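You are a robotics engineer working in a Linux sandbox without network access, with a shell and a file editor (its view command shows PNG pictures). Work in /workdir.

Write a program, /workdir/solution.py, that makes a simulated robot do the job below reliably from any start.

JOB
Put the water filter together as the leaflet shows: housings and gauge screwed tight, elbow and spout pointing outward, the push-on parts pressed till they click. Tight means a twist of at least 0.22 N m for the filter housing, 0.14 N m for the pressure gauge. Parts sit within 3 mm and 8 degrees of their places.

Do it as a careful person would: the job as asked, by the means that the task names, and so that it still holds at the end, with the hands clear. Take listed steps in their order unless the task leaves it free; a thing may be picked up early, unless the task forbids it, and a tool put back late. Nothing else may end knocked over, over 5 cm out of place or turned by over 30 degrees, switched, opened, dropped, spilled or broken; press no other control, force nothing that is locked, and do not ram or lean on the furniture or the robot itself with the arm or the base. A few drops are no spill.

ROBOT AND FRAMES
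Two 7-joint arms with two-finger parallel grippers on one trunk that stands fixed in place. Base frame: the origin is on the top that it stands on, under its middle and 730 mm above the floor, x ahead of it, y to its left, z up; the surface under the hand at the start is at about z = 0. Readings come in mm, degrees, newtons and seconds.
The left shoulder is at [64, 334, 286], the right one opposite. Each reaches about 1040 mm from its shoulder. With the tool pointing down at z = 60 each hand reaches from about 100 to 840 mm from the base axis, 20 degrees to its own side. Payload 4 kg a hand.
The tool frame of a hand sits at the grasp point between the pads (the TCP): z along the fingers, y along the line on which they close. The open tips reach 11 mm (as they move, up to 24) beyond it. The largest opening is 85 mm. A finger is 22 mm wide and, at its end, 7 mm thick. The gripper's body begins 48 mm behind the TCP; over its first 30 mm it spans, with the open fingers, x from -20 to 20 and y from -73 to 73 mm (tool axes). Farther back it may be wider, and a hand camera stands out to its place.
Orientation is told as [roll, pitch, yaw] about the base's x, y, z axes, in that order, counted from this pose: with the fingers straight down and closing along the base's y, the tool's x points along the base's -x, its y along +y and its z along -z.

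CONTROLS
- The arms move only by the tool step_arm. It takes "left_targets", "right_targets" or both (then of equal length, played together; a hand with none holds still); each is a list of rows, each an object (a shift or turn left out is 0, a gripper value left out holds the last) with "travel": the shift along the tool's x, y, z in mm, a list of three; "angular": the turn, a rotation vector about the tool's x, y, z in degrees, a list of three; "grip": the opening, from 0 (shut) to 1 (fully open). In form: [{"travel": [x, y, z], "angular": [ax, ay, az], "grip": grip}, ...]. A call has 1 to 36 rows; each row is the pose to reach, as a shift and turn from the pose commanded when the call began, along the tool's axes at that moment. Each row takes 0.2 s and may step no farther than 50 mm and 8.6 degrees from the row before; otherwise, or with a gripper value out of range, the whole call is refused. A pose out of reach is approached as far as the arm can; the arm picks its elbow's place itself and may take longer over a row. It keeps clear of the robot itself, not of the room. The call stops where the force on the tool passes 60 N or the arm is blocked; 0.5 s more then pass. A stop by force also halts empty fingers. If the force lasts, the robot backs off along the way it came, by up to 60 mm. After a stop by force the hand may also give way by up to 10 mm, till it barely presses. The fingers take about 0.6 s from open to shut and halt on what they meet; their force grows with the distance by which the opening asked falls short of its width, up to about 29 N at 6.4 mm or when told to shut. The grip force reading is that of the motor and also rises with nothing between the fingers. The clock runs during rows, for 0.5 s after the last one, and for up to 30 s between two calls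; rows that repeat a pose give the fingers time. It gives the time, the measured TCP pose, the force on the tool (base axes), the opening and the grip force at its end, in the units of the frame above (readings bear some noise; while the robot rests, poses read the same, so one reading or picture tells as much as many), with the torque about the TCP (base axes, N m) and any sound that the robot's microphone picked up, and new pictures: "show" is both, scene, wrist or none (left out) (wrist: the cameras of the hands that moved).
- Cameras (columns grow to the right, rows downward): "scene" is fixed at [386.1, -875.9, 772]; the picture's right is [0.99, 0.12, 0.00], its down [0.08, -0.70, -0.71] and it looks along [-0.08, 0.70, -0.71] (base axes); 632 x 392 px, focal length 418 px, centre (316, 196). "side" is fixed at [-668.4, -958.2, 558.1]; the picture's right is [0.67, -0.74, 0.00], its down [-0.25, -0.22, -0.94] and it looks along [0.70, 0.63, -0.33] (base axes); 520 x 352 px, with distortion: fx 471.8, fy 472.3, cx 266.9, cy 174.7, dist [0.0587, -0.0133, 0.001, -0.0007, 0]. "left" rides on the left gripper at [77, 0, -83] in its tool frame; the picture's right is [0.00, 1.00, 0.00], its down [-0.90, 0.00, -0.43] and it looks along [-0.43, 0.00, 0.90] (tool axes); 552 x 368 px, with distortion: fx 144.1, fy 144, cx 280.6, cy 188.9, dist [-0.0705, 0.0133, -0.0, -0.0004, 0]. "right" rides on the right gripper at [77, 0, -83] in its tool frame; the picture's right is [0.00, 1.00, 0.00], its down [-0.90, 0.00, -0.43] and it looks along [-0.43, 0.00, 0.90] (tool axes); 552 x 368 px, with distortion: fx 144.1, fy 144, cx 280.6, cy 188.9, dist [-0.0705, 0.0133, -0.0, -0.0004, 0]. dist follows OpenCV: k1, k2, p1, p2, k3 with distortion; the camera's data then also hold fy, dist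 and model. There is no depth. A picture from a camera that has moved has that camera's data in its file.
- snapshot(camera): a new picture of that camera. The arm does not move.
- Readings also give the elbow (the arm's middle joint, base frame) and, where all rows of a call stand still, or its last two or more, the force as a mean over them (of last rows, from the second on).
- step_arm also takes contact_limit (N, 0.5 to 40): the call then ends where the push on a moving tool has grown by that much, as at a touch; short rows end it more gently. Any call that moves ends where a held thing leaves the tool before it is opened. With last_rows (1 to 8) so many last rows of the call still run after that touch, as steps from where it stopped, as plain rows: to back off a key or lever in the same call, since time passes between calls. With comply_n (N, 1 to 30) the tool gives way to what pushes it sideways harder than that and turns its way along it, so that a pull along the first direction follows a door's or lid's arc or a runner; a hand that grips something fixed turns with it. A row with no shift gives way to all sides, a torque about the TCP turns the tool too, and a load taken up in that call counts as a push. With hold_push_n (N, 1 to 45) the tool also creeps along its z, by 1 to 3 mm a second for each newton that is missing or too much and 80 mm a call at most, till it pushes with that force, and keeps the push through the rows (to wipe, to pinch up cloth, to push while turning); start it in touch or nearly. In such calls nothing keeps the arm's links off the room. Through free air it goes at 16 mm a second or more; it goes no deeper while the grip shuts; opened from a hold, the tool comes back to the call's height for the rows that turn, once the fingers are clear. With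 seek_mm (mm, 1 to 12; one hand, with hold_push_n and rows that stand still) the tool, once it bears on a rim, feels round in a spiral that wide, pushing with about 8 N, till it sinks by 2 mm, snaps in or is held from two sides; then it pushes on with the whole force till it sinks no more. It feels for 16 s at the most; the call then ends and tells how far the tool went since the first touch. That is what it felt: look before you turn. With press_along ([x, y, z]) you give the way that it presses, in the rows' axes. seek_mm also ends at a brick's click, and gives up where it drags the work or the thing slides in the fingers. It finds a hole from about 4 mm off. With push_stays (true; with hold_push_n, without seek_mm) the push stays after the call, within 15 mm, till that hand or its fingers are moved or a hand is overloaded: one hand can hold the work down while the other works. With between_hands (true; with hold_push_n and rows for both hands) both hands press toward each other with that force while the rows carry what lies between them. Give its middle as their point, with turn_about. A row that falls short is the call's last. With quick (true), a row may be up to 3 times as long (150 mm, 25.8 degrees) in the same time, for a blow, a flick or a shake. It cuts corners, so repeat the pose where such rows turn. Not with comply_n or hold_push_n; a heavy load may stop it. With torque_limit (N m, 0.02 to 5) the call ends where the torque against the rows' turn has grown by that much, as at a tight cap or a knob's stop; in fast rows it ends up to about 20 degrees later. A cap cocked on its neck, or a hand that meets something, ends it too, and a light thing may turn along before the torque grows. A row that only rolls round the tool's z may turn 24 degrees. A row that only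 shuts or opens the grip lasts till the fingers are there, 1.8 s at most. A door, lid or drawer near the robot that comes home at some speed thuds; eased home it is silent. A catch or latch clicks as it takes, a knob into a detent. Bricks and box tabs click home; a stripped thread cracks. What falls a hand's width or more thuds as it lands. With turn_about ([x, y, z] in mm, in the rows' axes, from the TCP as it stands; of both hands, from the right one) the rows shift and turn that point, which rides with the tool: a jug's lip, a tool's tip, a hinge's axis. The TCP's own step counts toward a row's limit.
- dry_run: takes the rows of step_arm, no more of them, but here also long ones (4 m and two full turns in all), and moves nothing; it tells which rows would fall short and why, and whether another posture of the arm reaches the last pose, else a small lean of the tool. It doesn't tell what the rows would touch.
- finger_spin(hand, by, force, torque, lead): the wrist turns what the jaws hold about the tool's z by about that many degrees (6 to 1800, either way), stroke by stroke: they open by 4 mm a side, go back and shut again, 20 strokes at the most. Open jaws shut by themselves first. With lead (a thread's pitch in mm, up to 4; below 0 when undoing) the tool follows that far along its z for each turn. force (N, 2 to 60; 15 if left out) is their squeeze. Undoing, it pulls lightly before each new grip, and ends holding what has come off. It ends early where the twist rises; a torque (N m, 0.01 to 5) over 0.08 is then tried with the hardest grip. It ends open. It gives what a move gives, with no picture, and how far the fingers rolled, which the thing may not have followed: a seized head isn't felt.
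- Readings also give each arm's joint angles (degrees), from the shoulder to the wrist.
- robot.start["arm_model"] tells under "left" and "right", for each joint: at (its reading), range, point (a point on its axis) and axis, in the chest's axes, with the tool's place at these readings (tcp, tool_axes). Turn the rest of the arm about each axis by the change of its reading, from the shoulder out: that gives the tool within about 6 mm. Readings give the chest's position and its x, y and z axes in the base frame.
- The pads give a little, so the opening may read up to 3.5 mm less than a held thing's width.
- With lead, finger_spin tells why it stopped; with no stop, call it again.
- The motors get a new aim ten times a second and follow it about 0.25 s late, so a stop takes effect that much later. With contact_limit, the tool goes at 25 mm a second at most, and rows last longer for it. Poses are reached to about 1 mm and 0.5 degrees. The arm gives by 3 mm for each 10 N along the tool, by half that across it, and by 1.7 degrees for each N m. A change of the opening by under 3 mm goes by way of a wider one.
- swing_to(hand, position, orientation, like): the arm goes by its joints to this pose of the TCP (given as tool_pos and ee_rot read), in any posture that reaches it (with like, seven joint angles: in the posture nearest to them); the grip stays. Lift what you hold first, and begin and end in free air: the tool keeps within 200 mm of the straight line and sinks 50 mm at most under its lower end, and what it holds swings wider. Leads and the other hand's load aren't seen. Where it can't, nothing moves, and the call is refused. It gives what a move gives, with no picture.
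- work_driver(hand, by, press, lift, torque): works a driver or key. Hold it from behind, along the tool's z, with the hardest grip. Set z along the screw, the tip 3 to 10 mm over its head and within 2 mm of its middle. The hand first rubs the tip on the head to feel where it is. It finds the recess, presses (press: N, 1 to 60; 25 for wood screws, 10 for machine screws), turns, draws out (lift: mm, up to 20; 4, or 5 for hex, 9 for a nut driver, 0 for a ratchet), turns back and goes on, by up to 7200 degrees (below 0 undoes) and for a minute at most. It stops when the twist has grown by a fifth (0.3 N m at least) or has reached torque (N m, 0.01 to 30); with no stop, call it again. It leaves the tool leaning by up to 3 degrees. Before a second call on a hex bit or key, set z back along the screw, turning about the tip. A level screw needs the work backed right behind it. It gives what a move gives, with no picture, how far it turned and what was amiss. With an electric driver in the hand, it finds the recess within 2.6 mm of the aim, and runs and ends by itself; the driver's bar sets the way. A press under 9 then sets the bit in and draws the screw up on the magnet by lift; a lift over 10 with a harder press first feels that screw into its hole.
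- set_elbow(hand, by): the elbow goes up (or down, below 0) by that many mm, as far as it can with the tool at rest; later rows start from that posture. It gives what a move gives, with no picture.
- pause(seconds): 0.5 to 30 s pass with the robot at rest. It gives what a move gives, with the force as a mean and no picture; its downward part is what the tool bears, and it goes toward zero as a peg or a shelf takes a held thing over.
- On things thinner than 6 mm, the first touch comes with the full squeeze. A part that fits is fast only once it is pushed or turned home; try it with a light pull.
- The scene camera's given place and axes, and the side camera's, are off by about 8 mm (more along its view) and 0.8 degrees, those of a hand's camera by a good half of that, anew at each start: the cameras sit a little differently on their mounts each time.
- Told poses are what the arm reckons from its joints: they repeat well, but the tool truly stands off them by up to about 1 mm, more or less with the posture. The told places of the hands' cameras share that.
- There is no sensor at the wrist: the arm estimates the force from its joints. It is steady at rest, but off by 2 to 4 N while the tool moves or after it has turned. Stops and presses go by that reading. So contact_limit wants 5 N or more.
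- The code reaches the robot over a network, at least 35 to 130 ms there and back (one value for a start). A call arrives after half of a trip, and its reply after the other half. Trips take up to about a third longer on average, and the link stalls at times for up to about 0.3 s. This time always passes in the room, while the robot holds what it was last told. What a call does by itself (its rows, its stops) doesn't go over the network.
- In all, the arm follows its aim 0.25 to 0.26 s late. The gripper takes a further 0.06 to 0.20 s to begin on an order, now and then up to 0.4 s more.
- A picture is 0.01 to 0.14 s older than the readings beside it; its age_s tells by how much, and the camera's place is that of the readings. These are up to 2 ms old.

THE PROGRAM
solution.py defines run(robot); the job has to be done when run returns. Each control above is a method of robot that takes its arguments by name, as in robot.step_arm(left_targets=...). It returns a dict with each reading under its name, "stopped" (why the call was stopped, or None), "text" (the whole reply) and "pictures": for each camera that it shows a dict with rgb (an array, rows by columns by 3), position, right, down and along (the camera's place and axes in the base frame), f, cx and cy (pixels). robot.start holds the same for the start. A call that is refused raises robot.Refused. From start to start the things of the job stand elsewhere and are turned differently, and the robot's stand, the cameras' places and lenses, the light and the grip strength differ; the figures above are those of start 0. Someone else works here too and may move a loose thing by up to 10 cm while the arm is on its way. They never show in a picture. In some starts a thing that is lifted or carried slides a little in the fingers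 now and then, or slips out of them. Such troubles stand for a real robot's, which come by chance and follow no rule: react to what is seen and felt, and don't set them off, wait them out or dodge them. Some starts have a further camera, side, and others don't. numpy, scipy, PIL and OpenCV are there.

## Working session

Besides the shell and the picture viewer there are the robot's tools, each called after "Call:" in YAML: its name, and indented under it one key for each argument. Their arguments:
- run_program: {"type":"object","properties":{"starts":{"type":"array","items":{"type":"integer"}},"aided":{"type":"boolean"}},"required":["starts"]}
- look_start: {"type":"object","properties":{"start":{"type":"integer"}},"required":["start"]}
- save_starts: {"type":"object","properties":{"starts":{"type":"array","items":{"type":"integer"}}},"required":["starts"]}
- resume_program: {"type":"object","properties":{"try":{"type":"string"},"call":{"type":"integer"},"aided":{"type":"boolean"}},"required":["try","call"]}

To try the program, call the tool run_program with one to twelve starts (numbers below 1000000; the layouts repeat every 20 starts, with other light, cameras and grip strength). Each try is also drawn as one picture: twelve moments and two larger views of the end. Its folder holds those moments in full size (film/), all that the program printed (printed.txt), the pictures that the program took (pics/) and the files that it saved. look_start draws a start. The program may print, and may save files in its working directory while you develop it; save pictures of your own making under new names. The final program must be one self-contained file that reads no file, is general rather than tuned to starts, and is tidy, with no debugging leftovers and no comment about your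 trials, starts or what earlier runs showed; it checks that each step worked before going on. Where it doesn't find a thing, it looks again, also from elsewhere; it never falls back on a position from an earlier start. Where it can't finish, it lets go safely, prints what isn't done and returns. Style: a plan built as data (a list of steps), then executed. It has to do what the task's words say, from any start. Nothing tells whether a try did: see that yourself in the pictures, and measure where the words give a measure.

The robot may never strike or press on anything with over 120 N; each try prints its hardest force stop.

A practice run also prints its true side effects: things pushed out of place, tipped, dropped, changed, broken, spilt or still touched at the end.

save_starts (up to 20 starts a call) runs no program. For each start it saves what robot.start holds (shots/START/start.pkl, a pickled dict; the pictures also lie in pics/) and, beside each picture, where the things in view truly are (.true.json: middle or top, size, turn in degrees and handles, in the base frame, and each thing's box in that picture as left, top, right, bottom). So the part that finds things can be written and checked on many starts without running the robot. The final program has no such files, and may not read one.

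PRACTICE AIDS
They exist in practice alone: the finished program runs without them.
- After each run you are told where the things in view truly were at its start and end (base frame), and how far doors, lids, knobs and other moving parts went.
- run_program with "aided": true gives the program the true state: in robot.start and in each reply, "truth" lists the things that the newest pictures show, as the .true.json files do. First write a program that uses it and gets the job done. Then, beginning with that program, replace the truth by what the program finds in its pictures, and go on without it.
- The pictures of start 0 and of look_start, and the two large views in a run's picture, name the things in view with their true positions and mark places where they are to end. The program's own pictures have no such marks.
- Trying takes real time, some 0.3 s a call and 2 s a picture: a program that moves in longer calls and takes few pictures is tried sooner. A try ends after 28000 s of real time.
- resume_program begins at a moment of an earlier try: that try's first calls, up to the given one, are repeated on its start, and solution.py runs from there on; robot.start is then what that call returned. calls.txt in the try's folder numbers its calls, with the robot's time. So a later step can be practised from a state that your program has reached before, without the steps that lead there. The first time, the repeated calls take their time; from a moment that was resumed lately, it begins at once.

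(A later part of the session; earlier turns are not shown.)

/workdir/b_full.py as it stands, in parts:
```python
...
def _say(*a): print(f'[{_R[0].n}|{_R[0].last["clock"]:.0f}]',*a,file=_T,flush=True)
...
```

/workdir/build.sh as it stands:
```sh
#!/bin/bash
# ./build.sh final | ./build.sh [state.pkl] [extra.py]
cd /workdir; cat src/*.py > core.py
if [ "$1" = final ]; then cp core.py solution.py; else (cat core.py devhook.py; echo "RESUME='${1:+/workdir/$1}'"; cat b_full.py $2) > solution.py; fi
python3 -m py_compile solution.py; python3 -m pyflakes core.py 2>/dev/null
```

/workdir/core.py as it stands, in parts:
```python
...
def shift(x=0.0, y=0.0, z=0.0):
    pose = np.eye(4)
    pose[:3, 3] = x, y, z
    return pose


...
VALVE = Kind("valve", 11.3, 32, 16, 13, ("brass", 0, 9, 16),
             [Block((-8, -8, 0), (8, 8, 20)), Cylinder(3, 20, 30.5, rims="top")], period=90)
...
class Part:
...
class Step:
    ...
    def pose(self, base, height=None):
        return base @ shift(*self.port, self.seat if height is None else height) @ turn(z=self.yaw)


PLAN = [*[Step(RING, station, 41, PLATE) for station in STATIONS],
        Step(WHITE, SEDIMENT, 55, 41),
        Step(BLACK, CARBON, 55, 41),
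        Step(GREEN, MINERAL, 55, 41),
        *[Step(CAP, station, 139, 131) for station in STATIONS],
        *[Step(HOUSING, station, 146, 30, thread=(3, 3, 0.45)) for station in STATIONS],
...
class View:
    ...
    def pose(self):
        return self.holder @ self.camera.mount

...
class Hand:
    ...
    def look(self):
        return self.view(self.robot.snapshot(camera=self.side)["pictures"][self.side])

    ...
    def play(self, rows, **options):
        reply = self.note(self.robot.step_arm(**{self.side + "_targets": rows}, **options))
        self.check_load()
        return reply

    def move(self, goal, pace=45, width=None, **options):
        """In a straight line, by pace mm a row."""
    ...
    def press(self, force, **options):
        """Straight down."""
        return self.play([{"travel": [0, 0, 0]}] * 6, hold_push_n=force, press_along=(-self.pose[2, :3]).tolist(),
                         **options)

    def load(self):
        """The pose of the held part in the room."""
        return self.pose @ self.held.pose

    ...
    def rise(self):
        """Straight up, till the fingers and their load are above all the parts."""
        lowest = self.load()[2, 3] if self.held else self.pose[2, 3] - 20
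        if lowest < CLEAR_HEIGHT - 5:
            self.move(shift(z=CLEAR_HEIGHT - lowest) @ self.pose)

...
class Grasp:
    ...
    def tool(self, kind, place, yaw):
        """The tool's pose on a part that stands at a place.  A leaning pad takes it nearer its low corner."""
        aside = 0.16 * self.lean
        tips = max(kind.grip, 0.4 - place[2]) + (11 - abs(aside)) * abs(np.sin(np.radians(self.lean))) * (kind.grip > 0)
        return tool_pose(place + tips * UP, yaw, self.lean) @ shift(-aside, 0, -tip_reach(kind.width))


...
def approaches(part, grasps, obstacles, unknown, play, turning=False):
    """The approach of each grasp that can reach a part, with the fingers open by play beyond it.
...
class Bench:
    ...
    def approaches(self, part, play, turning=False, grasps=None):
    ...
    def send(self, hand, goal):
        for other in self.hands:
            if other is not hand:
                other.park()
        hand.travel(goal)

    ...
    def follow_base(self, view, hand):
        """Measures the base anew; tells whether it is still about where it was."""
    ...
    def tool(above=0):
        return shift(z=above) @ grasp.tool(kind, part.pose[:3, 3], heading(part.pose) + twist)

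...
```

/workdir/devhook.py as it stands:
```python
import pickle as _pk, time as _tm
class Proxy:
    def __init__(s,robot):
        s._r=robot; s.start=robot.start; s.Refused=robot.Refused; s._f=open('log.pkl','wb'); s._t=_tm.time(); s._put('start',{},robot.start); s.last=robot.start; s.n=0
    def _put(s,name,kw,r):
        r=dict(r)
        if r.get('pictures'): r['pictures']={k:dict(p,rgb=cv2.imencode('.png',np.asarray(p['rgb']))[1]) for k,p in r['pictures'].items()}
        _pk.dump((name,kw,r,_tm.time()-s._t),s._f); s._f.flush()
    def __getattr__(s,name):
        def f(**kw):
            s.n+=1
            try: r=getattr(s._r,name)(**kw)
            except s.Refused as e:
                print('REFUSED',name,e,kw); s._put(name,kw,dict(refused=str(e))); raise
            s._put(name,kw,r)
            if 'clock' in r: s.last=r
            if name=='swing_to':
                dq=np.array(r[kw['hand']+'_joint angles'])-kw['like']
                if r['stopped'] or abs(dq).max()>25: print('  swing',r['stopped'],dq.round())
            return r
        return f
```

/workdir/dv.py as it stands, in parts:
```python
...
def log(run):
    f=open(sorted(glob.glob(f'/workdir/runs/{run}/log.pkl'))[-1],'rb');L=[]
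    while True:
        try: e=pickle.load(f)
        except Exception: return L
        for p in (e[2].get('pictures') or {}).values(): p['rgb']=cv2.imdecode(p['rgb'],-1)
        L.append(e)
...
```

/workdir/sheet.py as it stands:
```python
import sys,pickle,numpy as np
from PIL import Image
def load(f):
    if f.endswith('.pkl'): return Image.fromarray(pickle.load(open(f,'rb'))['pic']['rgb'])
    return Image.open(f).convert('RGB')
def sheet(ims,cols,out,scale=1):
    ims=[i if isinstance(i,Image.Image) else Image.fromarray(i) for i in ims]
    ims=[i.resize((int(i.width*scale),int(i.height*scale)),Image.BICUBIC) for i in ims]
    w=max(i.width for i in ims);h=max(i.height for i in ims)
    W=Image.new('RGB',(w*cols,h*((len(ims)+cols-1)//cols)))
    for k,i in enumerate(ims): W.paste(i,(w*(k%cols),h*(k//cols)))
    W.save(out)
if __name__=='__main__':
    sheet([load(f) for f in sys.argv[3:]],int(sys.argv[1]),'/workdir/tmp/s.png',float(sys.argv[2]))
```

```bash
cd /workdir && cat > calls.py <<'E'
from dv import *
L=log(sys.argv[1])
for a in sys.argv[2:]:
  a,b=map(int,a.split('-'))
  for i in range(a,min(b+1,len(L))):
    n,kw,r,t=L[i]
    if n=='snapshot': print(i,'snap',kw['camera']);continue
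    if 'refused' in r: print(i,n,r);continue
    h='left' if 'left_targets' in kw or kw.get('hand')=='left' else 'right'
    print(i,h[0],n[:5],' '.join(f'{k[:4]}={v}' for k,v in kw.items() if k in('contact_limit','hold_push_n','seek_mm','torque_limit','comply_n')),r.get(h+'_tool_pos'),r.get(h+'_ee_rot'),'F',r.get(h+'_force'),'T',r.get(h+'_ft_torque')[2],'w',r.get(h+'_gripper_width'),r.get('heard') or '',(r.get('stopped') or '')[11:80])
E
python3 calls.py 012_start40 20-28 50-58 85-88
```

```text
20 l step_  [236.1, -187.2, 99.9] [0.0, 8.1, 160.4] F [0.8, -1.2, 0.1] T -0.02 w 28.8  
21 snap left
22 l step_  [234.1, -187.1, 91.4] [0.0, 8.0, 159.9] F [0.8, -0.6, -0.1] T 0.03 w 28.8  
23 l step_ cont=6 [235.2, -186.8, 76.8] [0.1, 8.3, 159.9] F [0.1, 0.4, 4.6] T 0.13 w 28.8 snap, pop 
24 l step_ hold=7 [235.2, -186.8, 76.8] [0.1, 8.4, 159.9] F [0.1, 0.7, 6.1] T 0.1 w 28.8  
25 l step_ hold=12 [235.3, -187.3, 76.7] [0.1, 8.4, 159.9] F [0.1, 2.4, 10.8] T 0.12 w 28.8  
26 l step_ hold=20 [235.5, -188.0, 72.0] [0.1, 8.5, 159.9] F [0.5, 4.8, 16.8] T 0.08 w 28.8  
27 l step_ hold=3 [235.4, -187.1, 72.1] [0.1, 8.5, 159.9] F [2.5, -0.7, 2.7] T 0.05 w 28.8  
28 l step_  [234.3, -186.4, 70.7] [0.0, 8.2, 159.8] F [-1.7, 1.0, 0.5] T 0.08 w 36.9  
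50 snap right
51 r step_  [234.1, -5.0, 95.6] [0.1, -29.6, -71.6] F [0.7, 0.2, 0.7] T -0.07 w 30.9  
52 r step_ cont=6 [233.6, -5.3, 81.8] [0.0, -29.6, -71.6] F [-1.0, -0.1, 0.5] T 0.05 w 30.9  row 8 (right hand): the force on the tool changed by as much as was a
53 r step_ hold=7 [233.7, -5.0, 81.7] [0.1, -29.8, -71.6] F [-1.4, -0.7, 7.0] T 0.0 w 30.9  
54 r step_ hold=8 seek=5 [236.9, -0.0, 81.4] [-0.3, -29.6, -71.4] F [-4.7, -0.7, 6.7] T 0.07 w 30.9  
55 r step_ cont=6 [238.0, -0.6, 81.2] [-0.3, -29.6, -71.4] F [-0.4, 0.5, 1.3] T -0.03 w 30.9  row 3 (right hand): the force on the tool changed by as much as was a
56 r step_ hold=7 [238.5, -0.7, 81.2] [-0.4, -29.7, -71.4] F [-1.4, -0.3, 5.9] T -0.02 w 30.9  
57 r step_ hold=8 seek=5 [234.6, -7.0, 67.4] [1.3, -29.1, -74.4] F [2.4, 0.9, -0.1] T -0.18 w 30.9 snap row 6 (right hand): it sank and bears again, or is held from two side
58 r step_ hold=12 [234.6, -7.0, 67.4] [1.2, -29.2, -74.5] F [1.5, -1.1, 12.1] T -0.15 w 30.9  
85 l step_  [238.0, -247.0, 194.0] [0.1, -0.1, 110.6] F [-0.5, 0.0, 0.6] T 0.19 w 20.7  
86 l step_ cont=6 [237.9, -246.7, 188.5] [0.0, -0.2, 110.6] F [-1.1, 0.9, -2.3] T -0.07 w 20.7  row 5 (left hand): the force on the tool changed by as much as was as
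87 l step_ hold=7 [238.0, -246.9, 171.5] [0.0, -0.1, 110.6] F [-0.7, 4.2, 4.1] T -0.31 w 20.7 snap 
88 l step_ hold=12 [237.8, -245.9, 171.2] [0.0, -0.1, 110.6] F [-1.6, 8.6, 10.8] T 0.0 w 20.7  
```

View /workdir/runs/012_start40/film.png

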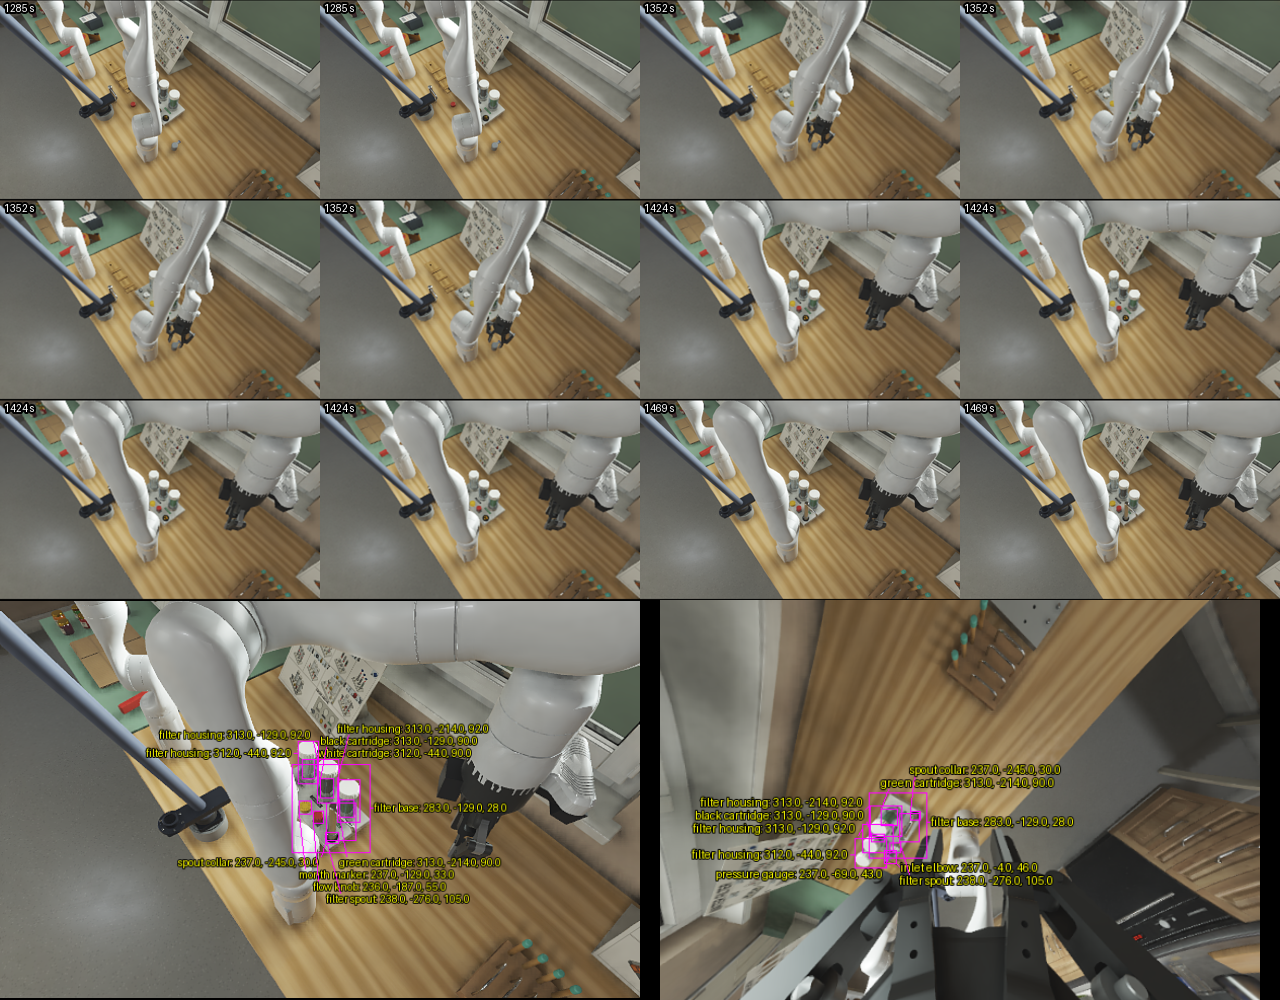

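```bash
cd /workdir && cat > x_knob.py <<'E'
def put_on(hand, step):
    def go(dz,n):
        for _ in range(n):
            d=(hand.pose[2,:3]*dz).tolist()
            r=hand.play([{"travel":d}]*3)
            _say('  z %.1f'%hand.load()[2,3],r[hand.side+'_force'],r.get('heard') or '')
    go(-1,17)
    hand.look()
    _say('pull')
    go(.7,9);go(5,5)
    hand.look();hand.robot.snapshot(camera='scene')
    go(-5,3);go(-1,17)
    _say('pull')
    go(.7,9);go(5,5)
    hand.look()
    raise SystemExit
E
./build.sh runs/010_start40/state_657.pkl x_knob.py; head -3 runs/012_start40/calls.txt; tail -1 runs/012_start40/calls.txt
```

```text
1 15.3 s swing_to
2 18.0 s swing_to
3 18.1 s snapshot
752 1468.8 s swing_to
```

Call:
resume_program:
  try: "010_start40"
  call: 657
  aided: true

```text
start 40: the program ran to its end; ended at 1402 s after 91 calls; force stops 0; side effects: wf knob is still touched; picture: runs/013_start40/film.png
truly, at the start (base frame, mm): filter base middle [283.0, -129.0, 28.0], turned -90.0 degrees; sealing ring middle [210.0, 235.0, 19.0], turned 89.0 degrees; white cartridge middle [369.0, 322.0, 49.0], turned 127.0 degrees; centering cap middle [125.0, 163.0, 8.0], turned 114.0 degrees; sealing ring middle [209.0, 155.0, 19.0], turned 89.0 degrees; black cartridge middle [385.0, 141.0, 49.0], turned 9.0 degrees; centering cap middle [294.0, 266.0, 8.0], turned -4.0 degrees; sealing ring middle [208.0, 75.0, 19.0], turned 89.0 degrees; green cartridge middle [361.0, 72.0, 49.0], turned -62.0 degrees; centering cap middle [289.0, 63.0, 8.0], turned 12.0 degrees; inlet screen middle [434.0, -252.0, 12.0], turned 129.0 degrees; spout collar middle [351.0, -431.0, 4.0], turned 11.0 degrees; filter housing middle [507.0, -293.0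, 62.0], turned -7.0 degrees; filter housing middle [554.0, -408.0, 62.0], turned 14.0 degrees; filter housing middle [128.0, -529.0, 62.0], turned -110.0 degrees; inlet elbow middle [183.0, -391.0, 20.0], turned -178.0 degrees
truly, at the end (base frame, mm): filter base middle [283.0, -129.0, 28.0], turned -90.0 degrees; black cartridge middle [313.0, -129.0, 90.0], turned -11.0 degrees; green cartridge middle [313.0, -214.0, 90.0], turned -92.0 degrees; inlet screen middle [237.0, -12.0, 38.0], turned 140.0 degrees; spout collar middle [237.0, -245.0, 30.0], turned -3.0 degrees; filter housing middle [313.0, -214.0, 92.0], turned 132.0 degrees; filter housing middle [313.0, -129.0, 92.0], turned 167.0 degrees; filter housing middle [312.0, -44.0, 92.0], turned 109.0 degrees; inlet elbow middle [183.0, -391.0, 20.0], turned -178.0 degrees; pressure gauge middle [236.0, -69.0, 43.0], turned 36.0 degrees; month marker middle [237.0, -129.0, 33.0], turned -84.0 degrees; valve core middle [238.0, -187.0, 71.0], turned 2.0 degrees; flow knob middle [238.0, -187.0, 84.0], turned -63.0 degrees; filter spout middle [82.0, 5.0, 70.0], turned -93.0 degrees; ring board middle [210.0, 189.0, 12.0], turned -91.0 degrees
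```

```bash
cd /workdir && tail -n +9 runs/013_start40/trace.txt
```

```text
[21|1321]  base True [-0.6 -0.2  0.   0.1] sup 0.68
[23|1323]   z 60.2 [0.5, -0.4, -0.1] 
[24|1324]   z 59.1 [-0.1, -0.2, -0.5] 
[25|1326]   z 58.1 [0.1, 0.0, -0.6] 
[26|1327]   z 56.8 [0.5, 0.4, -1.2] 
[27|1328]   z 56.0 [0.5, -0.3, -0.9] 
[28|1329]   z 54.9 [0.9, 0.2, -0.7] 
[29|1330]   z 54.0 [0.9, 0.0, -0.9] 
[30|1332]   z 52.8 [0.6, -0.6, -1.2] 
[31|1333]   z 51.7 [0.0, -0.8, -0.8] 
[32|1334]   z 50.7 [-0.4, -1.1, -1.2] 
[33|1335]   z 49.8 [-1.0, -1.0, -0.8] 
[34|1336]   z 50.0 [-1.1, -1.2, -0.7] 
[35|1338]   z 48.4 [-0.8, -0.5, -0.5] 
[36|1339]   z 47.6 [-0.9, -0.3, -0.1] 
[37|1340]   z 47.2 [-0.9, -0.9, 0.8] 
[38|1341]   z 45.9 [-0.2, -0.1, 2.3] snap
[39|1342]   z 45.7 [-0.7, 0.5, 3.4] pop
[40|1342] pull
[41|1344]   z 45.8 [-0.5, 0.0, 2.0] 
[42|1345]   z 45.8 [-0.5, -0.6, -0.4] 
[43|1346]   z 45.8 [-0.4, -0.4, -0.6] 
[44|1348]   z 47.1 [-0.6, -0.6, -0.6] 
[45|1349]   z 47.5 [-0.8, -0.3, -1.8] 
[46|1350]   z 48.4 [-0.2, -0.6, -1.6] 
[47|1351]   z 49.2 [-0.6, -0.5, -1.8] 
[48|1352]   z 49.1 [-0.4, -0.2, -1.4] 
[49|1354]   z 50.0 [-0.9, -0.1, -1.8] 
[50|1355]   z 55.7 [-0.4, -0.4, -1.3] 
[51|1356]   z 60.2 [-1.0, -0.7, -1.6] 
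[52|1357]   z 65.6 [-1.2, -0.9, -1.0] 
[53|1358]   z 70.2 [-1.2, -0.6, -0.4] 
[54|1360]   z 75.6 [-0.4, 0.4, -1.0] 
[57|1361]   z 70.5 [-0.2, -0.9, -0.2] 
[58|1362]   z 66.0 [-0.2, -0.7, 0.1] 
[59|1364]   z 60.1 [0.3, 0.1, 0.0] 
[60|1365]   z 59.2 [0.5, 0.7, 0.1] 
[61|1366]   z 59.3 [0.4, 0.4, 0.1] 
[62|1368]   z 57.7 [0.4, -0.2, 0.0] 
[63|1369]   z 56.5 [-0.5, -0.4, 0.7] 
[64|1370]   z 55.6 [0.4, -0.2, -0.3] 
[65|1371]   z 54.2 [-0.1, -0.9, 0.2] 
[66|1372]   z 53.1 [0.5, -0.7, 0.0] 
[67|1374]   z 51.9 [0.5, -0.5, -0.1] 
[68|1375]   z 52.0 [0.2, -0.5, -0.1] 
[69|1376]   z 50.8 [0.7, -0.4, -0.5] 
[70|1377]   z 49.3 [0.6, 0.0, -0.4] 
[71|1378]   z 48.6 [0.5, -0.2, -0.3] 
[72|1380]   z 47.2 [0.2, -0.2, -0.2] 
[73|1381]   z 46.9 [0.3, -0.4, 1.5] 
[74|1382]   z 46.9 [0.3, -0.1, 2.0] 
[75|1383]   z 46.0 [0.1, -0.2, 2.1] 
[76|1385]   z 45.9 [0.1, 0.4, 3.6] 
[76|1385] pull
[77|1386]   z 45.9 [0.0, -0.1, 3.7] 
[78|1387]   z 46.0 [0.1, -0.3, 2.3] 
[79|1388]   z 46.0 [0.3, -0.9, -0.1] 
[80|1389]   z 46.0 [0.2, -0.5, -0.4] 
[81|1391]   z 47.1 [0.7, -0.1, 0.4] 
[82|1392]   z 48.0 [0.5, -0.2, -0.7] 
[83|1393]   z 48.0 [0.4, -0.4, -0.4] 
[84|1394]   z 48.9 [0.7, -0.6, -0.2] 
[85|1395]   z 49.9 [0.3, -0.7, -0.8] 
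[86|1397]   z 54.6 [-0.7, -0.5, -0.7] 
[87|1398]   z 59.8 [-1.0, -0.4, -1.1] 
[88|1399]   z 64.7 [-0.1, 0.1, -0.5] 
[89|1400]   z 70.2 [0.0, -0.5, 0.0] 
[90|1402]   z 75.4 [0.1, -0.7, -0.7] 
```

```bash
cd /workdir && grep -n -i -B6 -A3 "pop" runs/00[2-7]_start0/printed.txt | cut -c1-260 | head -70
```

```text
runs/007_start0/printed.txt-43-  push5 300.3 [239.7, -130.1, 61.5] 179.9 F [1.3, -0.6, 5.3] Tz 0.02 w 33.6  []
runs/007_start0/printed.txt-44-STOPPED stopped in row 6 (right hand): it sank and bears again, or is held from two sides; the commanded pose is now the measured one
runs/007_start0/printed.txt-45-  seek 305.1 [236.3, -129.3, 53.6] 179.9 F [2.1, 0.0, 0.8] Tz -0.15 w 33.6 STOP ['the right tool went since the first touch: [-3.4, 0.3, -7.9]', 'heard: snap']
runs/007_start0/printed.txt-46-  push12 307.1 [236.3, -129.3, 53.6] 179.9 F [0.7, -1.5, 12.6] Tz 0.02 w 33.6  []
runs/007_start0/printed.txt-47-  push20 309.1 [236.2, -129.3, 53.4] 179.9 F [0.3, -2.6, 21.2] Tz 0.01 w 33.6  []
runs/007_start0/printed.txt-48-  push30 311.1 [236.3, -129.5, 49.2] 179.9 F [-0.3, -3.5, 32.0] Tz 0.13 w 33.6  []
runs/007_start0/printed.txt:49:  pull 315.2 [235.9, -130.1, 57.2] 180.0 F [0.8, 0.3, -1.5] Tz -0.06 w 33.6  ['heard: pop']
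runs/007_start0/printed.txt-50-  push 317.2 [236.4, -129.5, 49.4] 179.9 F [0.2, 1.3, 1.8] Tz -0.22 w 33.6  []
runs/007_start0/printed.txt-51-  true []
runs/007_start0/printed.txt-52-knob seat [ 238.5 -188.7   75.1]
runs/007_start0/printed.txt-53-  touch 333.3 [238.7, -188.9, 85.9] 180.0 F [-0.2, -0.5, 1.4] Tz -0.14 w 28.8 STOP []
runs/007_start0/printed.txt-54-  push5 335.1 [238.9, -188.7, 85.8] 180.0 F [-0.2, -0.6, 6.0] Tz -0.09 w 28.8  []
runs/007_start0/printed.txt-55-STOPPED stopped in row 6 (right hand): it sank and bears again, or is held from two sides; the commanded pose is now the measured one
runs/007_start0/printed.txt:56:  seek 339.7 [236.4, -187.9, 75.1] -179.8 F [2.2, 0.2, 3.3] Tz 0.13 w 28.8 STOP ['the right tool went since the first touch: [-2.9, 0.8, -10.8]', 'heard: pop, snap']
runs/007_start0/printed.txt-57-  push12 341.7 [236.5, -187.7, 75.0] -179.9 F [1.3, -1.0, 11.8] Tz 0.13 w 28.8  []
runs/007_start0/printed.txt-58-  push20 343.7 [236.9, -187.4, 74.8] -179.9 F [0.3, -1.8, 21.0] Tz 0.09 w 28.8  []
runs/007_start0/printed.txt-59-  push30 345.6 [237.1, -187.0, 70.3] -179.9 F [0.5, -2.3, 29.0] Tz -0.06 w 28.0  []
```

```bash
cd /workdir && sed -n 28,70p runs/007_start0/printed.txt | grep -v STOPPED | cut -c1-200; grep -n -i "pull" runs/007_start0/solution.py | head; python3 calls.py 010_start40 452-460
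```

```text
  push30 237.3 [235.2, -187.5, 63.3] -179.7 F [0.3, -0.6, -2.8] Tz -0.04 w 16.0  ['right hand out of reach, approached as far as the arm can: row 1 (row 1: joint 4 at its end (1 is at the shoulder); s
  pull 239.6 [235.2, -187.5, 63.3] -179.7 F [0.3, 0.3, -0.1] Tz 0.06 w 16.0 STOP []
  push 241.6 [235.2, -187.5, 63.3] -179.7 F [0.6, 0.3, 0.2] Tz 0.05 w 16.0  []
  true []
screen seat [238.3 -14.7  67.5]
  touch 259.1 [238.2, -14.4, 81.5] 150.0 F [0.1, -1.0, 1.6] Tz -0.04 w 14.1 STOP []
  push5 260.9 [238.8, -15.0, 81.3] 150.1 F [-0.1, -0.8, 6.9] Tz 0.02 w 14.1  []
  seek 269.4 [237.0, -12.5, 66.4] 149.9 F [1.8, -3.0, 2.7] Tz 0.08 w 14.1 STOP ['the right tool went since the first touch: [-1.8, 2.6, -15.1]']
  push12 271.4 [237.0, -12.5, 66.2] 149.9 F [0.4, -5.0, 12.2] Tz 0.01 w 14.1  []
  pull 275.6 [236.5, -12.3, 75.5] 149.9 F [-0.8, -0.5, -0.8] Tz -0.02 w 14.1  []
  push 277.6 [236.7, -12.3, 68.4] 149.9 F [-1.2, -1.1, 1.1] Tz 0.03 w 14.1  []
  true [('inlet screen', [237.0, -14.0, 38.0], [26.0, 50.0], 0, 131.0)]
dial seat [ 239.  -130.7   53.6]
  touch 298.5 [239.6, -130.2, 61.6] 179.9 F [1.4, 0.3, 0.0] Tz -0.09 w 33.6 STOP []
  push5 300.3 [239.7, -130.1, 61.5] 179.9 F [1.3, -0.6, 5.3] Tz 0.02 w 33.6  []
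  seek 305.1 [236.3, -129.3, 53.6] 179.9 F [2.1, 0.0, 0.8] Tz -0.15 w 33.6 STOP ['the right tool went since the first touch: [-3.4, 0.3, -7.9]', 'heard: snap']
  push12 307.1 [236.3, -129.3, 53.6] 179.9 F [0.7, -1.5, 12.6] Tz 0.02 w 33.6  []
  push20 309.1 [236.2, -129.3, 53.4] 179.9 F [0.3, -2.6, 21.2] Tz 0.01 w 33.6  []
  push30 311.1 [236.3, -129.5, 49.2] 179.9 F [-0.3, -3.5, 32.0] Tz 0.13 w 33.6  []
  pull 315.2 [235.9, -130.1, 57.2] 180.0 F [0.8, 0.3, -1.5] Tz -0.06 w 33.6  ['heard: pop']
  push 317.2 [236.4, -129.5, 49.4] 179.9 F [0.2, 1.3, 1.8] Tz -0.22 w 33.6  []
  true []
knob seat [ 238.5 -188.7   75.1]
  touch 333.3 [238.7, -188.9, 85.9] 180.0 F [-0.2, -0.5, 1.4] Tz -0.14 w 28.8 STOP []
  push5 335.1 [238.9, -188.7, 85.8] 180.0 F [-0.2, -0.6, 6.0] Tz -0.09 w 28.8  []
  seek 339.7 [236.4, -187.9, 75.1] -179.8 F [2.2, 0.2, 3.3] Tz 0.13 w 28.8 STOP ['the right tool went since the first touch: [-2.9, 0.8, -10.8]', 'heard: pop, snap']
  push12 341.7 [236.5, -187.7, 75.0] -179.9 F [1.3, -1.0, 11.8] Tz 0.13 w 28.8  []
  push20 343.7 [236.9, -187.4, 74.8] -179.9 F [0.3, -1.8, 21.0] Tz 0.09 w 28.8  []
  push30 345.6 [237.1, -187.0, 70.3] -179.9 F [0.5, -2.3, 29.0] Tz -0.06 w 28.0  []
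  pull 349.9 [236.9, -187.5, 78.4] -179.9 F [-0.1, -0.6, -0.5] Tz -0.11 w 28.0  []
  push 351.9 [236.6, -187.7, 73.0] -179.9 F [1.8, -1.0, 1.2] Tz -0.07 w 28.0  []
  true []
IK? [ 81.  70.   0.   3.  -0. 106. -83.] 0.1409916203088689
Traceback (most recent call last):
  File "solution.py", line 229, in run
    d.pick(h,x,y,yaw,w,tz)
242:            d.by(h,8,contact_limit=6,step=1); d.brief(h,'pull')
452 l step_  [235.6, -188.0, 86.7] [-0.1, -7.5, 1.2] F [-0.7, -0.8, -9.0] T -0.1 w 15.9  
453 snap left
454 l step_  [236.5, -186.7, 77.2] [-0.3, -7.9, 1.3] F [-1.3, 0.3, -7.7] T -0.06 w 15.9  
455 l step_ cont=6 [236.5, -187.8, 65.4] [-0.3, -8.0, 1.2] F [-1.4, -2.7, 1.0] T -0.07 w 15.9 snap 
456 l step_ hold=7 [236.3, -187.9, 65.2] [-0.3, -8.1, 1.2] F [-1.9, 0.2, 6.1] T -0.09 w 15.9  
457 l step_ hold=12 [236.3, -188.0, 65.2] [-0.3, -8.1, 1.3] F [-2.5, 2.6, 11.6] T -0.08 w 15.9  
458 l step_ hold=3 [236.4, -187.9, 65.2] [-0.3, -8.1, 1.3] F [-1.4, -1.0, 3.0] T -0.02 w 15.9  
459 l step_  [236.4, -187.9, 65.0] [-0.3, -8.1, 1.3] F [1.0, 0.2, -1.8] T -0.15 w 24.0  
460 l step_  [236.9, -186.8, 107.2] [-0.4, -8.1, 1.3] F [0.6, -1.6, -1.7] T -0.04 w 24.0  
```

```bash
cd /workdir && sed -n 20,27p runs/007_start0/printed.txt | grep -v STOPPED | cut -c1-200; cat > x_knob.py <<'E'
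def put_on(hand, step):
    def rep(n,r): _say('  ',n,hand.pose[:3,3],r[hand.side+'_force'],r[hand.side+'_ft_torque'],r.get('heard') or '')
    def go(dz,n):
        for _ in range(n):
            d=(hand.pose[2,:3]*dz).tolist()
            rep('go',hand.play([{"travel":d}]*3))
    def grip(w): rep('grip',hand.play([{"grip":w/85}]))
    hand.held=None
    rep('down',hand.move(shift(z=-17)@hand.pose,pace=3,contact_limit=6))
    hand.press(7);hand.press(12);hand.press(3)
    at=hand.pose
    grip(37);grip(0);hand.press(7);hand.press(14);hand.press(3)
    grip(37);hand.move(shift(z=22)@at);grip(12)
    rep('down',hand.move(shift(z=-12)@hand.pose,pace=1,contact_limit=6));hand.press(8);hand.press(15);hand.press(25);hand.press(3)
    hand.move(shift(z=22)@at);grip(37);hand.move(at);grip(0)
    go(1,4);go(3,1);hand.look()
    hand.press(7);hand.press(14);hand.press(3)
    go(1,4);go(8,2);hand.look()
    go(-4,3)
    hand.press(7);hand.press(14);hand.press(3)
    go(.7,8);go(8,2)
    raise SystemExit
E
./build.sh runs/010_start40/state_657.pkl x_knob.py
```

```text
  true [('spout collar', [253.0, -244.0, 44.0], [23.0, 65.0], 90, 100.0)]
valve seat [ 238.4 -188.7   63.4]
  touch 227.9 [238.4, -188.8, 72.1] 180.0 F [0.8, -1.0, 0.5] Tz -0.07 w 16.0 STOP []
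  push5 229.7 [238.4, -188.8, 72.0] 179.9 F [0.2, -1.3, 3.8] Tz -0.03 w 16.0  []
  seek 234.9 [235.2, -187.5, 63.3] -179.8 F [0.9, -0.2, -3.5] Tz -0.1 w 16.0 STOP ['the right tool went since the first touch: [-3.3, 1.1, -8.8]', 'heard: snap']
  push12 235.7 [235.2, -187.5, 63.3] -179.7 F [0.5, -0.4, -2.8] Tz -0.07 w 16.0  ['right hand out of reach, approached as far as the arm can: row 1 (row 1: joint 4 at its end (1 is at the shoulder); s
  push20 236.5 [235.2, -187.5, 63.3] -179.7 F [0.4, -0.5, -3.0] Tz -0.05 w 16.0  ['right hand out of reach, approached as far as the arm can: row 1 (row 1: joint 4 at its end (1 is at the shoulder); s
```

Call:
resume_program:
  try: "010_start40"
  call: 657

```text
start 40: the program ran to its end; ended at 1397 s after 75 calls; force stops 0; side effects: wf knob is still touched; picture: runs/014_start40/film.png
truly, at the start (base frame, mm): filter base middle [283.0, -129.0, 28.0], turned -90.0 degrees; sealing ring middle [210.0, 235.0, 19.0], turned 89.0 degrees; white cartridge middle [369.0, 322.0, 49.0], turned 127.0 degrees; centering cap middle [125.0, 163.0, 8.0], turned 114.0 degrees; sealing ring middle [209.0, 155.0, 19.0], turned 89.0 degrees; black cartridge middle [385.0, 141.0, 49.0], turned 9.0 degrees; centering cap middle [294.0, 266.0, 8.0], turned -4.0 degrees; sealing ring middle [208.0, 75.0, 19.0], turned 89.0 degrees; green cartridge middle [361.0, 72.0, 49.0], turned -62.0 degrees; centering cap middle [289.0, 63.0, 8.0], turned 12.0 degrees; inlet screen middle [434.0, -252.0, 12.0], turned 129.0 degrees; spout collar middle [351.0, -431.0, 4.0], turned 11.0 degrees; filter housing middle [507.0, -293.0, 62.0], turned -7.0 degrees; filter housing middle [554.0, -408.0, 62.0], turned 14.0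 degrees; filter housing middle [128.0, -529.0, 62.0], turned -110.0 degrees; inlet elbow middle [183.0, -391.0, 20.0], turned -178.0 degrees
truly, at the end (base frame, mm): filter base middle [283.0, -129.0, 28.0], turned -90.0 degrees; white cartridge middle [312.0, -44.0, 90.0], turned 65.0 degrees; black cartridge middle [313.0, -129.0, 90.0], turned -11.0 degrees; green cartridge middle [313.0, -214.0, 90.0], turned -92.0 degrees; inlet screen middle [237.0, -12.0, 38.0], turned 140.0 degrees; spout collar middle [237.0, -245.0, 30.0], turned -3.0 degrees; filter housing middle [313.0, -214.0, 92.0], turned 132.0 degrees; filter housing middle [313.0, -129.0, 92.0], turned 167.0 degrees; filter housing middle [312.0, -44.0, 92.0], turned 110.0 degrees; inlet elbow middle [183.0, -391.0, 20.0], turned -178.0 degrees; pressure gauge middle [236.0, -69.0, 43.0], turned 36.0 degrees; month marker middle [237.0, -129.0, 33.0], turned -84.0 degrees; valve core middle [236.0, -187.0, 61.0], turned 0.0 degrees; flow knob middle [236.0, -188.0, 75.0], turned -63.0 degrees; filter spout middle [82.0, 5.0, 70.0], turned -93.0 degrees; ring board middle [210.0, 189.0, 12.0], turned -91.0 degrees
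```

```bash
cd /workdir && tail -n +10 runs/014_start40/trace.txt
```

```text
[23|1324]    down [ 235.9 -187.6   76.1] [-1.5, 0.5, 1.4] [-0.01, -0.59, 0.23] snap, pop
[24|1326]  press 7  [ 235.9 -187.6   76.1] -> [ 235.8 -187.7   76.1]  
[25|1328]  press 12  [ 235.8 -187.7   76.1] -> [ 235.9 -188.1   76. ]  
[26|1330]  press 3  [ 235.9 -188.1   76. ] -> [ 235.8 -187.9   76.1]  
[27|1331]    grip [ 235.3 -187.5   74.9] [-0.9, 0.3, -0.5] [0.09, -0.43, 0.16] 
[28|1332]    grip [ 235.4 -187.7   75.2] [-0.9, 0.1, 0.0] [0.32, -0.24, 0.1] 
[29|1334]  press 7  [ 235.4 -187.7   75.2] -> [ 235.5 -187.9   75.1]  
[30|1336]  press 14  [ 235.5 -187.9   75.1] -> [ 235.8 -188.3   75.2]  
[31|1337]  press 3  [ 235.8 -188.3   75.2] -> [ 235.7 -188.1   75.4]  
[32|1339]    grip [ 235.6 -188.    75.4] [-1.1, 0.4, 0.0] [-0.03, -0.22, -0.01] 
[34|1341]    grip [ 236.  -187.4   95.7] [-2.9, 1.5, 0.3] [-0.19, -0.56, 0.25] 
[35|1344]    down [ 236.  -188.    89.6] [1.5, -0.5, 1.3] [0.19, 0.25, -0.08] 
[36|1346]  press 8  [ 236.  -188.    89.6] -> [ 235.6 -188.    89.4]  
[37|1348]  press 15  [ 235.6 -188.    89.4] -> [ 235.6 -188.3   89.2]  
[38|1350]  press 25  [ 235.6 -188.3   89.2] -> [ 235.5 -188.4   88.9]  
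[39|1352]  press 3  [ 235.5 -188.4   88.9] -> [ 234.9 -187.5   89.4]  
[41|1354]    grip [ 236.6 -187.6   97.4] [1.0, 0.1, -1.3] [0.11, 0.03, -0.13] 
[43|1356]    grip [ 235.9 -188.6   76.2] [2.8, -0.5, 1.4] [0.33, 0.29, -0.04] 
[44|1357]    go [ 235.4 -188.2   76.2] [1.9, -0.7, -0.1] [0.32, 0.26, -0.23] 
[45|1358]    go [ 235.6 -188.2   77.4] [1.9, -0.8, -0.3] [0.13, 0.34, 0.01] 
[46|1359]    go [ 235.5 -188.4   78.3] [1.6, -0.7, -0.4] [0.16, 0.14, -0.12] 
[47|1361]    go [ 235.7 -188.6   79.2] [2.0, -0.3, -0.4] [0.27, 0.33, -0.07] 
[48|1362]    go [ 235.7 -188.4   82.1] [1.2, -1.0, -0.1] [0.31, 0.15, -0.05] 
[50|1364]  press 7  [ 235.7 -188.4   82.1] -> [ 235.9 -188.7   75.9]  
[51|1366]  press 14  [ 235.9 -188.7   75.9] -> [ 235.9 -188.5   75.7]  
[52|1368]  press 3  [ 235.9 -188.5   75.7] -> [ 236.  -188.5   75.9]  
[53|1369]    go [ 235.5 -187.8   75.9] [2.5, -0.6, 1.1] [0.1, 0.0, -0.27] 
[54|1370]    go [ 235.3 -188.    77.1] [1.9, -1.0, 0.0] [0.11, 0.2, -0.14] 
[55|1371]    go [ 235.4 -188.    77.2] [1.9, -1.3, 0.0] [0.2, 0.17, -0.32] 
[56|1372]    go [ 235.5 -187.9   78.8] [2.0, -1.6, -0.4] [0.29, 0.16, -0.24] 
[57|1374]    go [ 235.3 -187.6   86.7] [1.5, -0.3, -0.7] [0.17, 0.1, -0.09] 
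[58|1375]    go [ 235.6 -188.2   94.3] [1.2, -1.3, 0.3] [0.35, 0.19, -0.08] 
[60|1377]    go [ 235.4 -188.1   90.9] [1.2, -1.5, 0.2] [0.24, 0.06, -0.09] 
[61|1378]    go [ 235.4 -188.1   86.9] [1.4, -1.5, 0.6] [0.17, 0.16, 0.02] 
[62|1379]    go [ 235.4 -188.1   82.6] [1.1, -1.4, 0.5] [0.37, 0.09, -0.11] 
[63|1381]  press 7  [ 235.4 -188.1   82.6] -> [ 235.6 -188.3   76. ]  
[64|1383]  press 14  [ 235.6 -188.3   76. ] -> [ 235.7 -188.4   75.8]  
[65|1385]  press 3  [ 235.7 -188.4   75.8] -> [ 235.5 -188.3   76. ]  
[66|1386]    go [ 235.5 -188.4   76.1] [2.0, -1.4, 2.7] [0.16, -0.03, -0.11] 
[67|1387]    go [ 235.5 -188.3   76.1] [1.9, -1.8, 0.4] [0.13, 0.03, -0.08] 
[68|1388]    go [ 235.5 -188.3   76.1] [1.6, -1.5, 0.2] [0.16, 0.05, -0.13] 
[69|1389]    go [ 235.6 -188.5   77.2] [1.7, -1.0, -0.3] [0.18, 0.08, -0.11] 
[70|1391]    go [ 235.5 -188.2   77.9] [1.9, -1.0, -0.8] [0.19, 0.02, -0.18] 
[71|1392]    go [ 235.6 -188.2   77.9] [2.0, -0.8, -0.7] [0.09, 0.03, -0.18] 
[72|1393]    go [ 235.5 -188.3   78.8] [1.4, -1.3, -0.1] [0.24, 0.08, -0.15] 
[73|1394]    go [ 235.8 -188.6   79.9] [1.5, -1.2, -0.3] [0.13, 0.06, -0.16] 
[74|1396]    go [ 235.4 -188.2   88. ] [1.6, -1.7, -1.2] [0.21, 0.07, -0.16] 
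[75|1397]    go [ 235.2 -187.9   95.7] [0.6, -1.0, -0.7] [0.07, 0.06, -0.15] 
```

```bash
cd /workdir && cat > x_knob.py <<'E'
_co=carry_out
def tools(hand):
    def rep(n,r): _say('  ',n,hand.pose[:3,3],r[hand.side+'_force'],r.get('heard') or '')
    def go(d,n):
        d=np.array(d if np.ndim(d) else (0,0,d))
        for _ in range(n): rep('go',hand.play([{"travel":(d@hand.pose[:3,:3]).tolist()}]*3))
    return rep,go
def carry_out(bench,step):
    for st,hand in ((PLAN[16],bench.hands[1]),(PLAN[13],bench.hands[0])):
        part=Part(st.kind,st.pose(bench.base));ways=bench.approaches(part,10)
        g=min((g for g in ways if g.hand is hand),key=lambda g:ways[g].cost);T=g.tool(st.kind,part.pose[:3,3],ways[g].yaw)
        rep,go=tools(hand)
        bench.send(hand,shift(z=150)@T);hand.move(shift(z=35)@T,width=st.kind.width+10)
        bench.follow_base(hand.look(),hand);T=g.tool(st.kind,st.pose(bench.base)[:3,3],ways[g].yaw)
        hand.move(T,pace=5,contact_limit=8);rep('grip',hand.play([{"grip":0}]))
        go(.7,7);go(4,1);hand.press(7);hand.press(12);go(2,4);hand.press(7);hand.press(12)
        if st.kind is VALVE:
            hand.press(2);go((.5,0,0),3);go((-.5,0,0),3);hand.press(10)
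        hand.press(3);rep('open',hand.play([{"grip":(st.kind.width+10)/85}]));hand.rise()
    _co(bench,step)
def put_on(hand, step):
    rep,go=tools(hand)
    def grip(w): rep('grip',hand.play([{"grip":w/85}]))
    z=hand.load()[2,3];at=shift(z=46-z)@hand.pose
    hand.held=None
    rep('down',hand.move(shift(z=4)@at,pace=2,contact_limit=6))
    grip(37);hand.move(shift(z=22)@at);hand.look();grip(12)
    rep('down',hand.move(shift(z=-12)@hand.pose,pace=1,contact_limit=6));hand.press(8);hand.press(15);hand.press(3)
    hand.move(shift(z=22)@at);grip(37);hand.move(at);grip(0)
    go(.7,7);go(8,2)
    raise SystemExit
E
./build.sh runs/010_start40/state_657.pkl x_knob.py
```

```text
(no output)
```

Call:
resume_program:
  try: "010_start40"
  call: 657

```text
start 40: the program ran to its end; ended at 1437 s after 99 calls; force stops 0; side effects: wf knob is still touched; picture: runs/015_start40/film.png
truly, at the start (base frame, mm): filter base middle [283.0, -129.0, 28.0], turned -90.0 degrees; sealing ring middle [210.0, 235.0, 19.0], turned 89.0 degrees; white cartridge middle [369.0, 322.0, 49.0], turned 127.0 degrees; centering cap middle [125.0, 163.0, 8.0], turned 114.0 degrees; sealing ring middle [209.0, 155.0, 19.0], turned 89.0 degrees; black cartridge middle [385.0, 141.0, 49.0], turned 9.0 degrees; centering cap middle [294.0, 266.0, 8.0], turned -4.0 degrees; sealing ring middle [208.0, 75.0, 19.0], turned 89.0 degrees; green cartridge middle [361.0, 72.0, 49.0], turned -62.0 degrees; centering cap middle [289.0, 63.0, 8.0], turned 12.0 degrees; inlet screen middle [434.0, -252.0, 12.0], turned 129.0 degrees; spout collar middle [351.0, -431.0, 4.0], turned 11.0 degrees; filter housing middle [507.0, -293.0, 62.0], turned -7.0 degrees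; filter housing middle [554.0, -408.0, 62.0], turned 14.0 degrees; filter housing middle [128.0, -529.0, 62.0], turned -110.0 degrees; inlet elbow middle [183.0, -391.0, 20.0], turned -178.0 degrees
truly, at the end (base frame, mm): filter base middle [283.0, -129.0, 28.0], turned -90.0 degrees; white cartridge middle [312.0, -44.0, 90.0], turned 65.0 degrees; black cartridge middle [313.0, -129.0, 90.0], turned -11.0 degrees; green cartridge middle [313.0, -214.0, 90.0], turned -92.0 degrees; inlet screen middle [237.0, -12.0, 38.0], turned 140.0 degrees; spout collar middle [237.0, -245.0, 30.0], turned -3.0 degrees; filter housing middle [313.0, -214.0, 92.0], turned 132.0 degrees; filter housing middle [313.0, -129.0, 92.0], turned 167.0 degrees; filter housing middle [312.0, -44.0, 92.0], turned 110.0 degrees; inlet elbow middle [183.0, -391.0, 20.0], turned -178.0 degrees; pressure gauge middle [237.0, -69.0, 43.0], turned 36.0 degrees; month marker middle [237.0, -129.0, 33.0], turned -85.0 degrees; flow knob middle [237.0, -187.0, 76.0], turned -65.0 degrees; filter spout middle [82.0, 5.0, 70.0], turned -93.0 degrees; ring board middle [210.0, 189.0, 12.0], turned -91.0 degrees
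```

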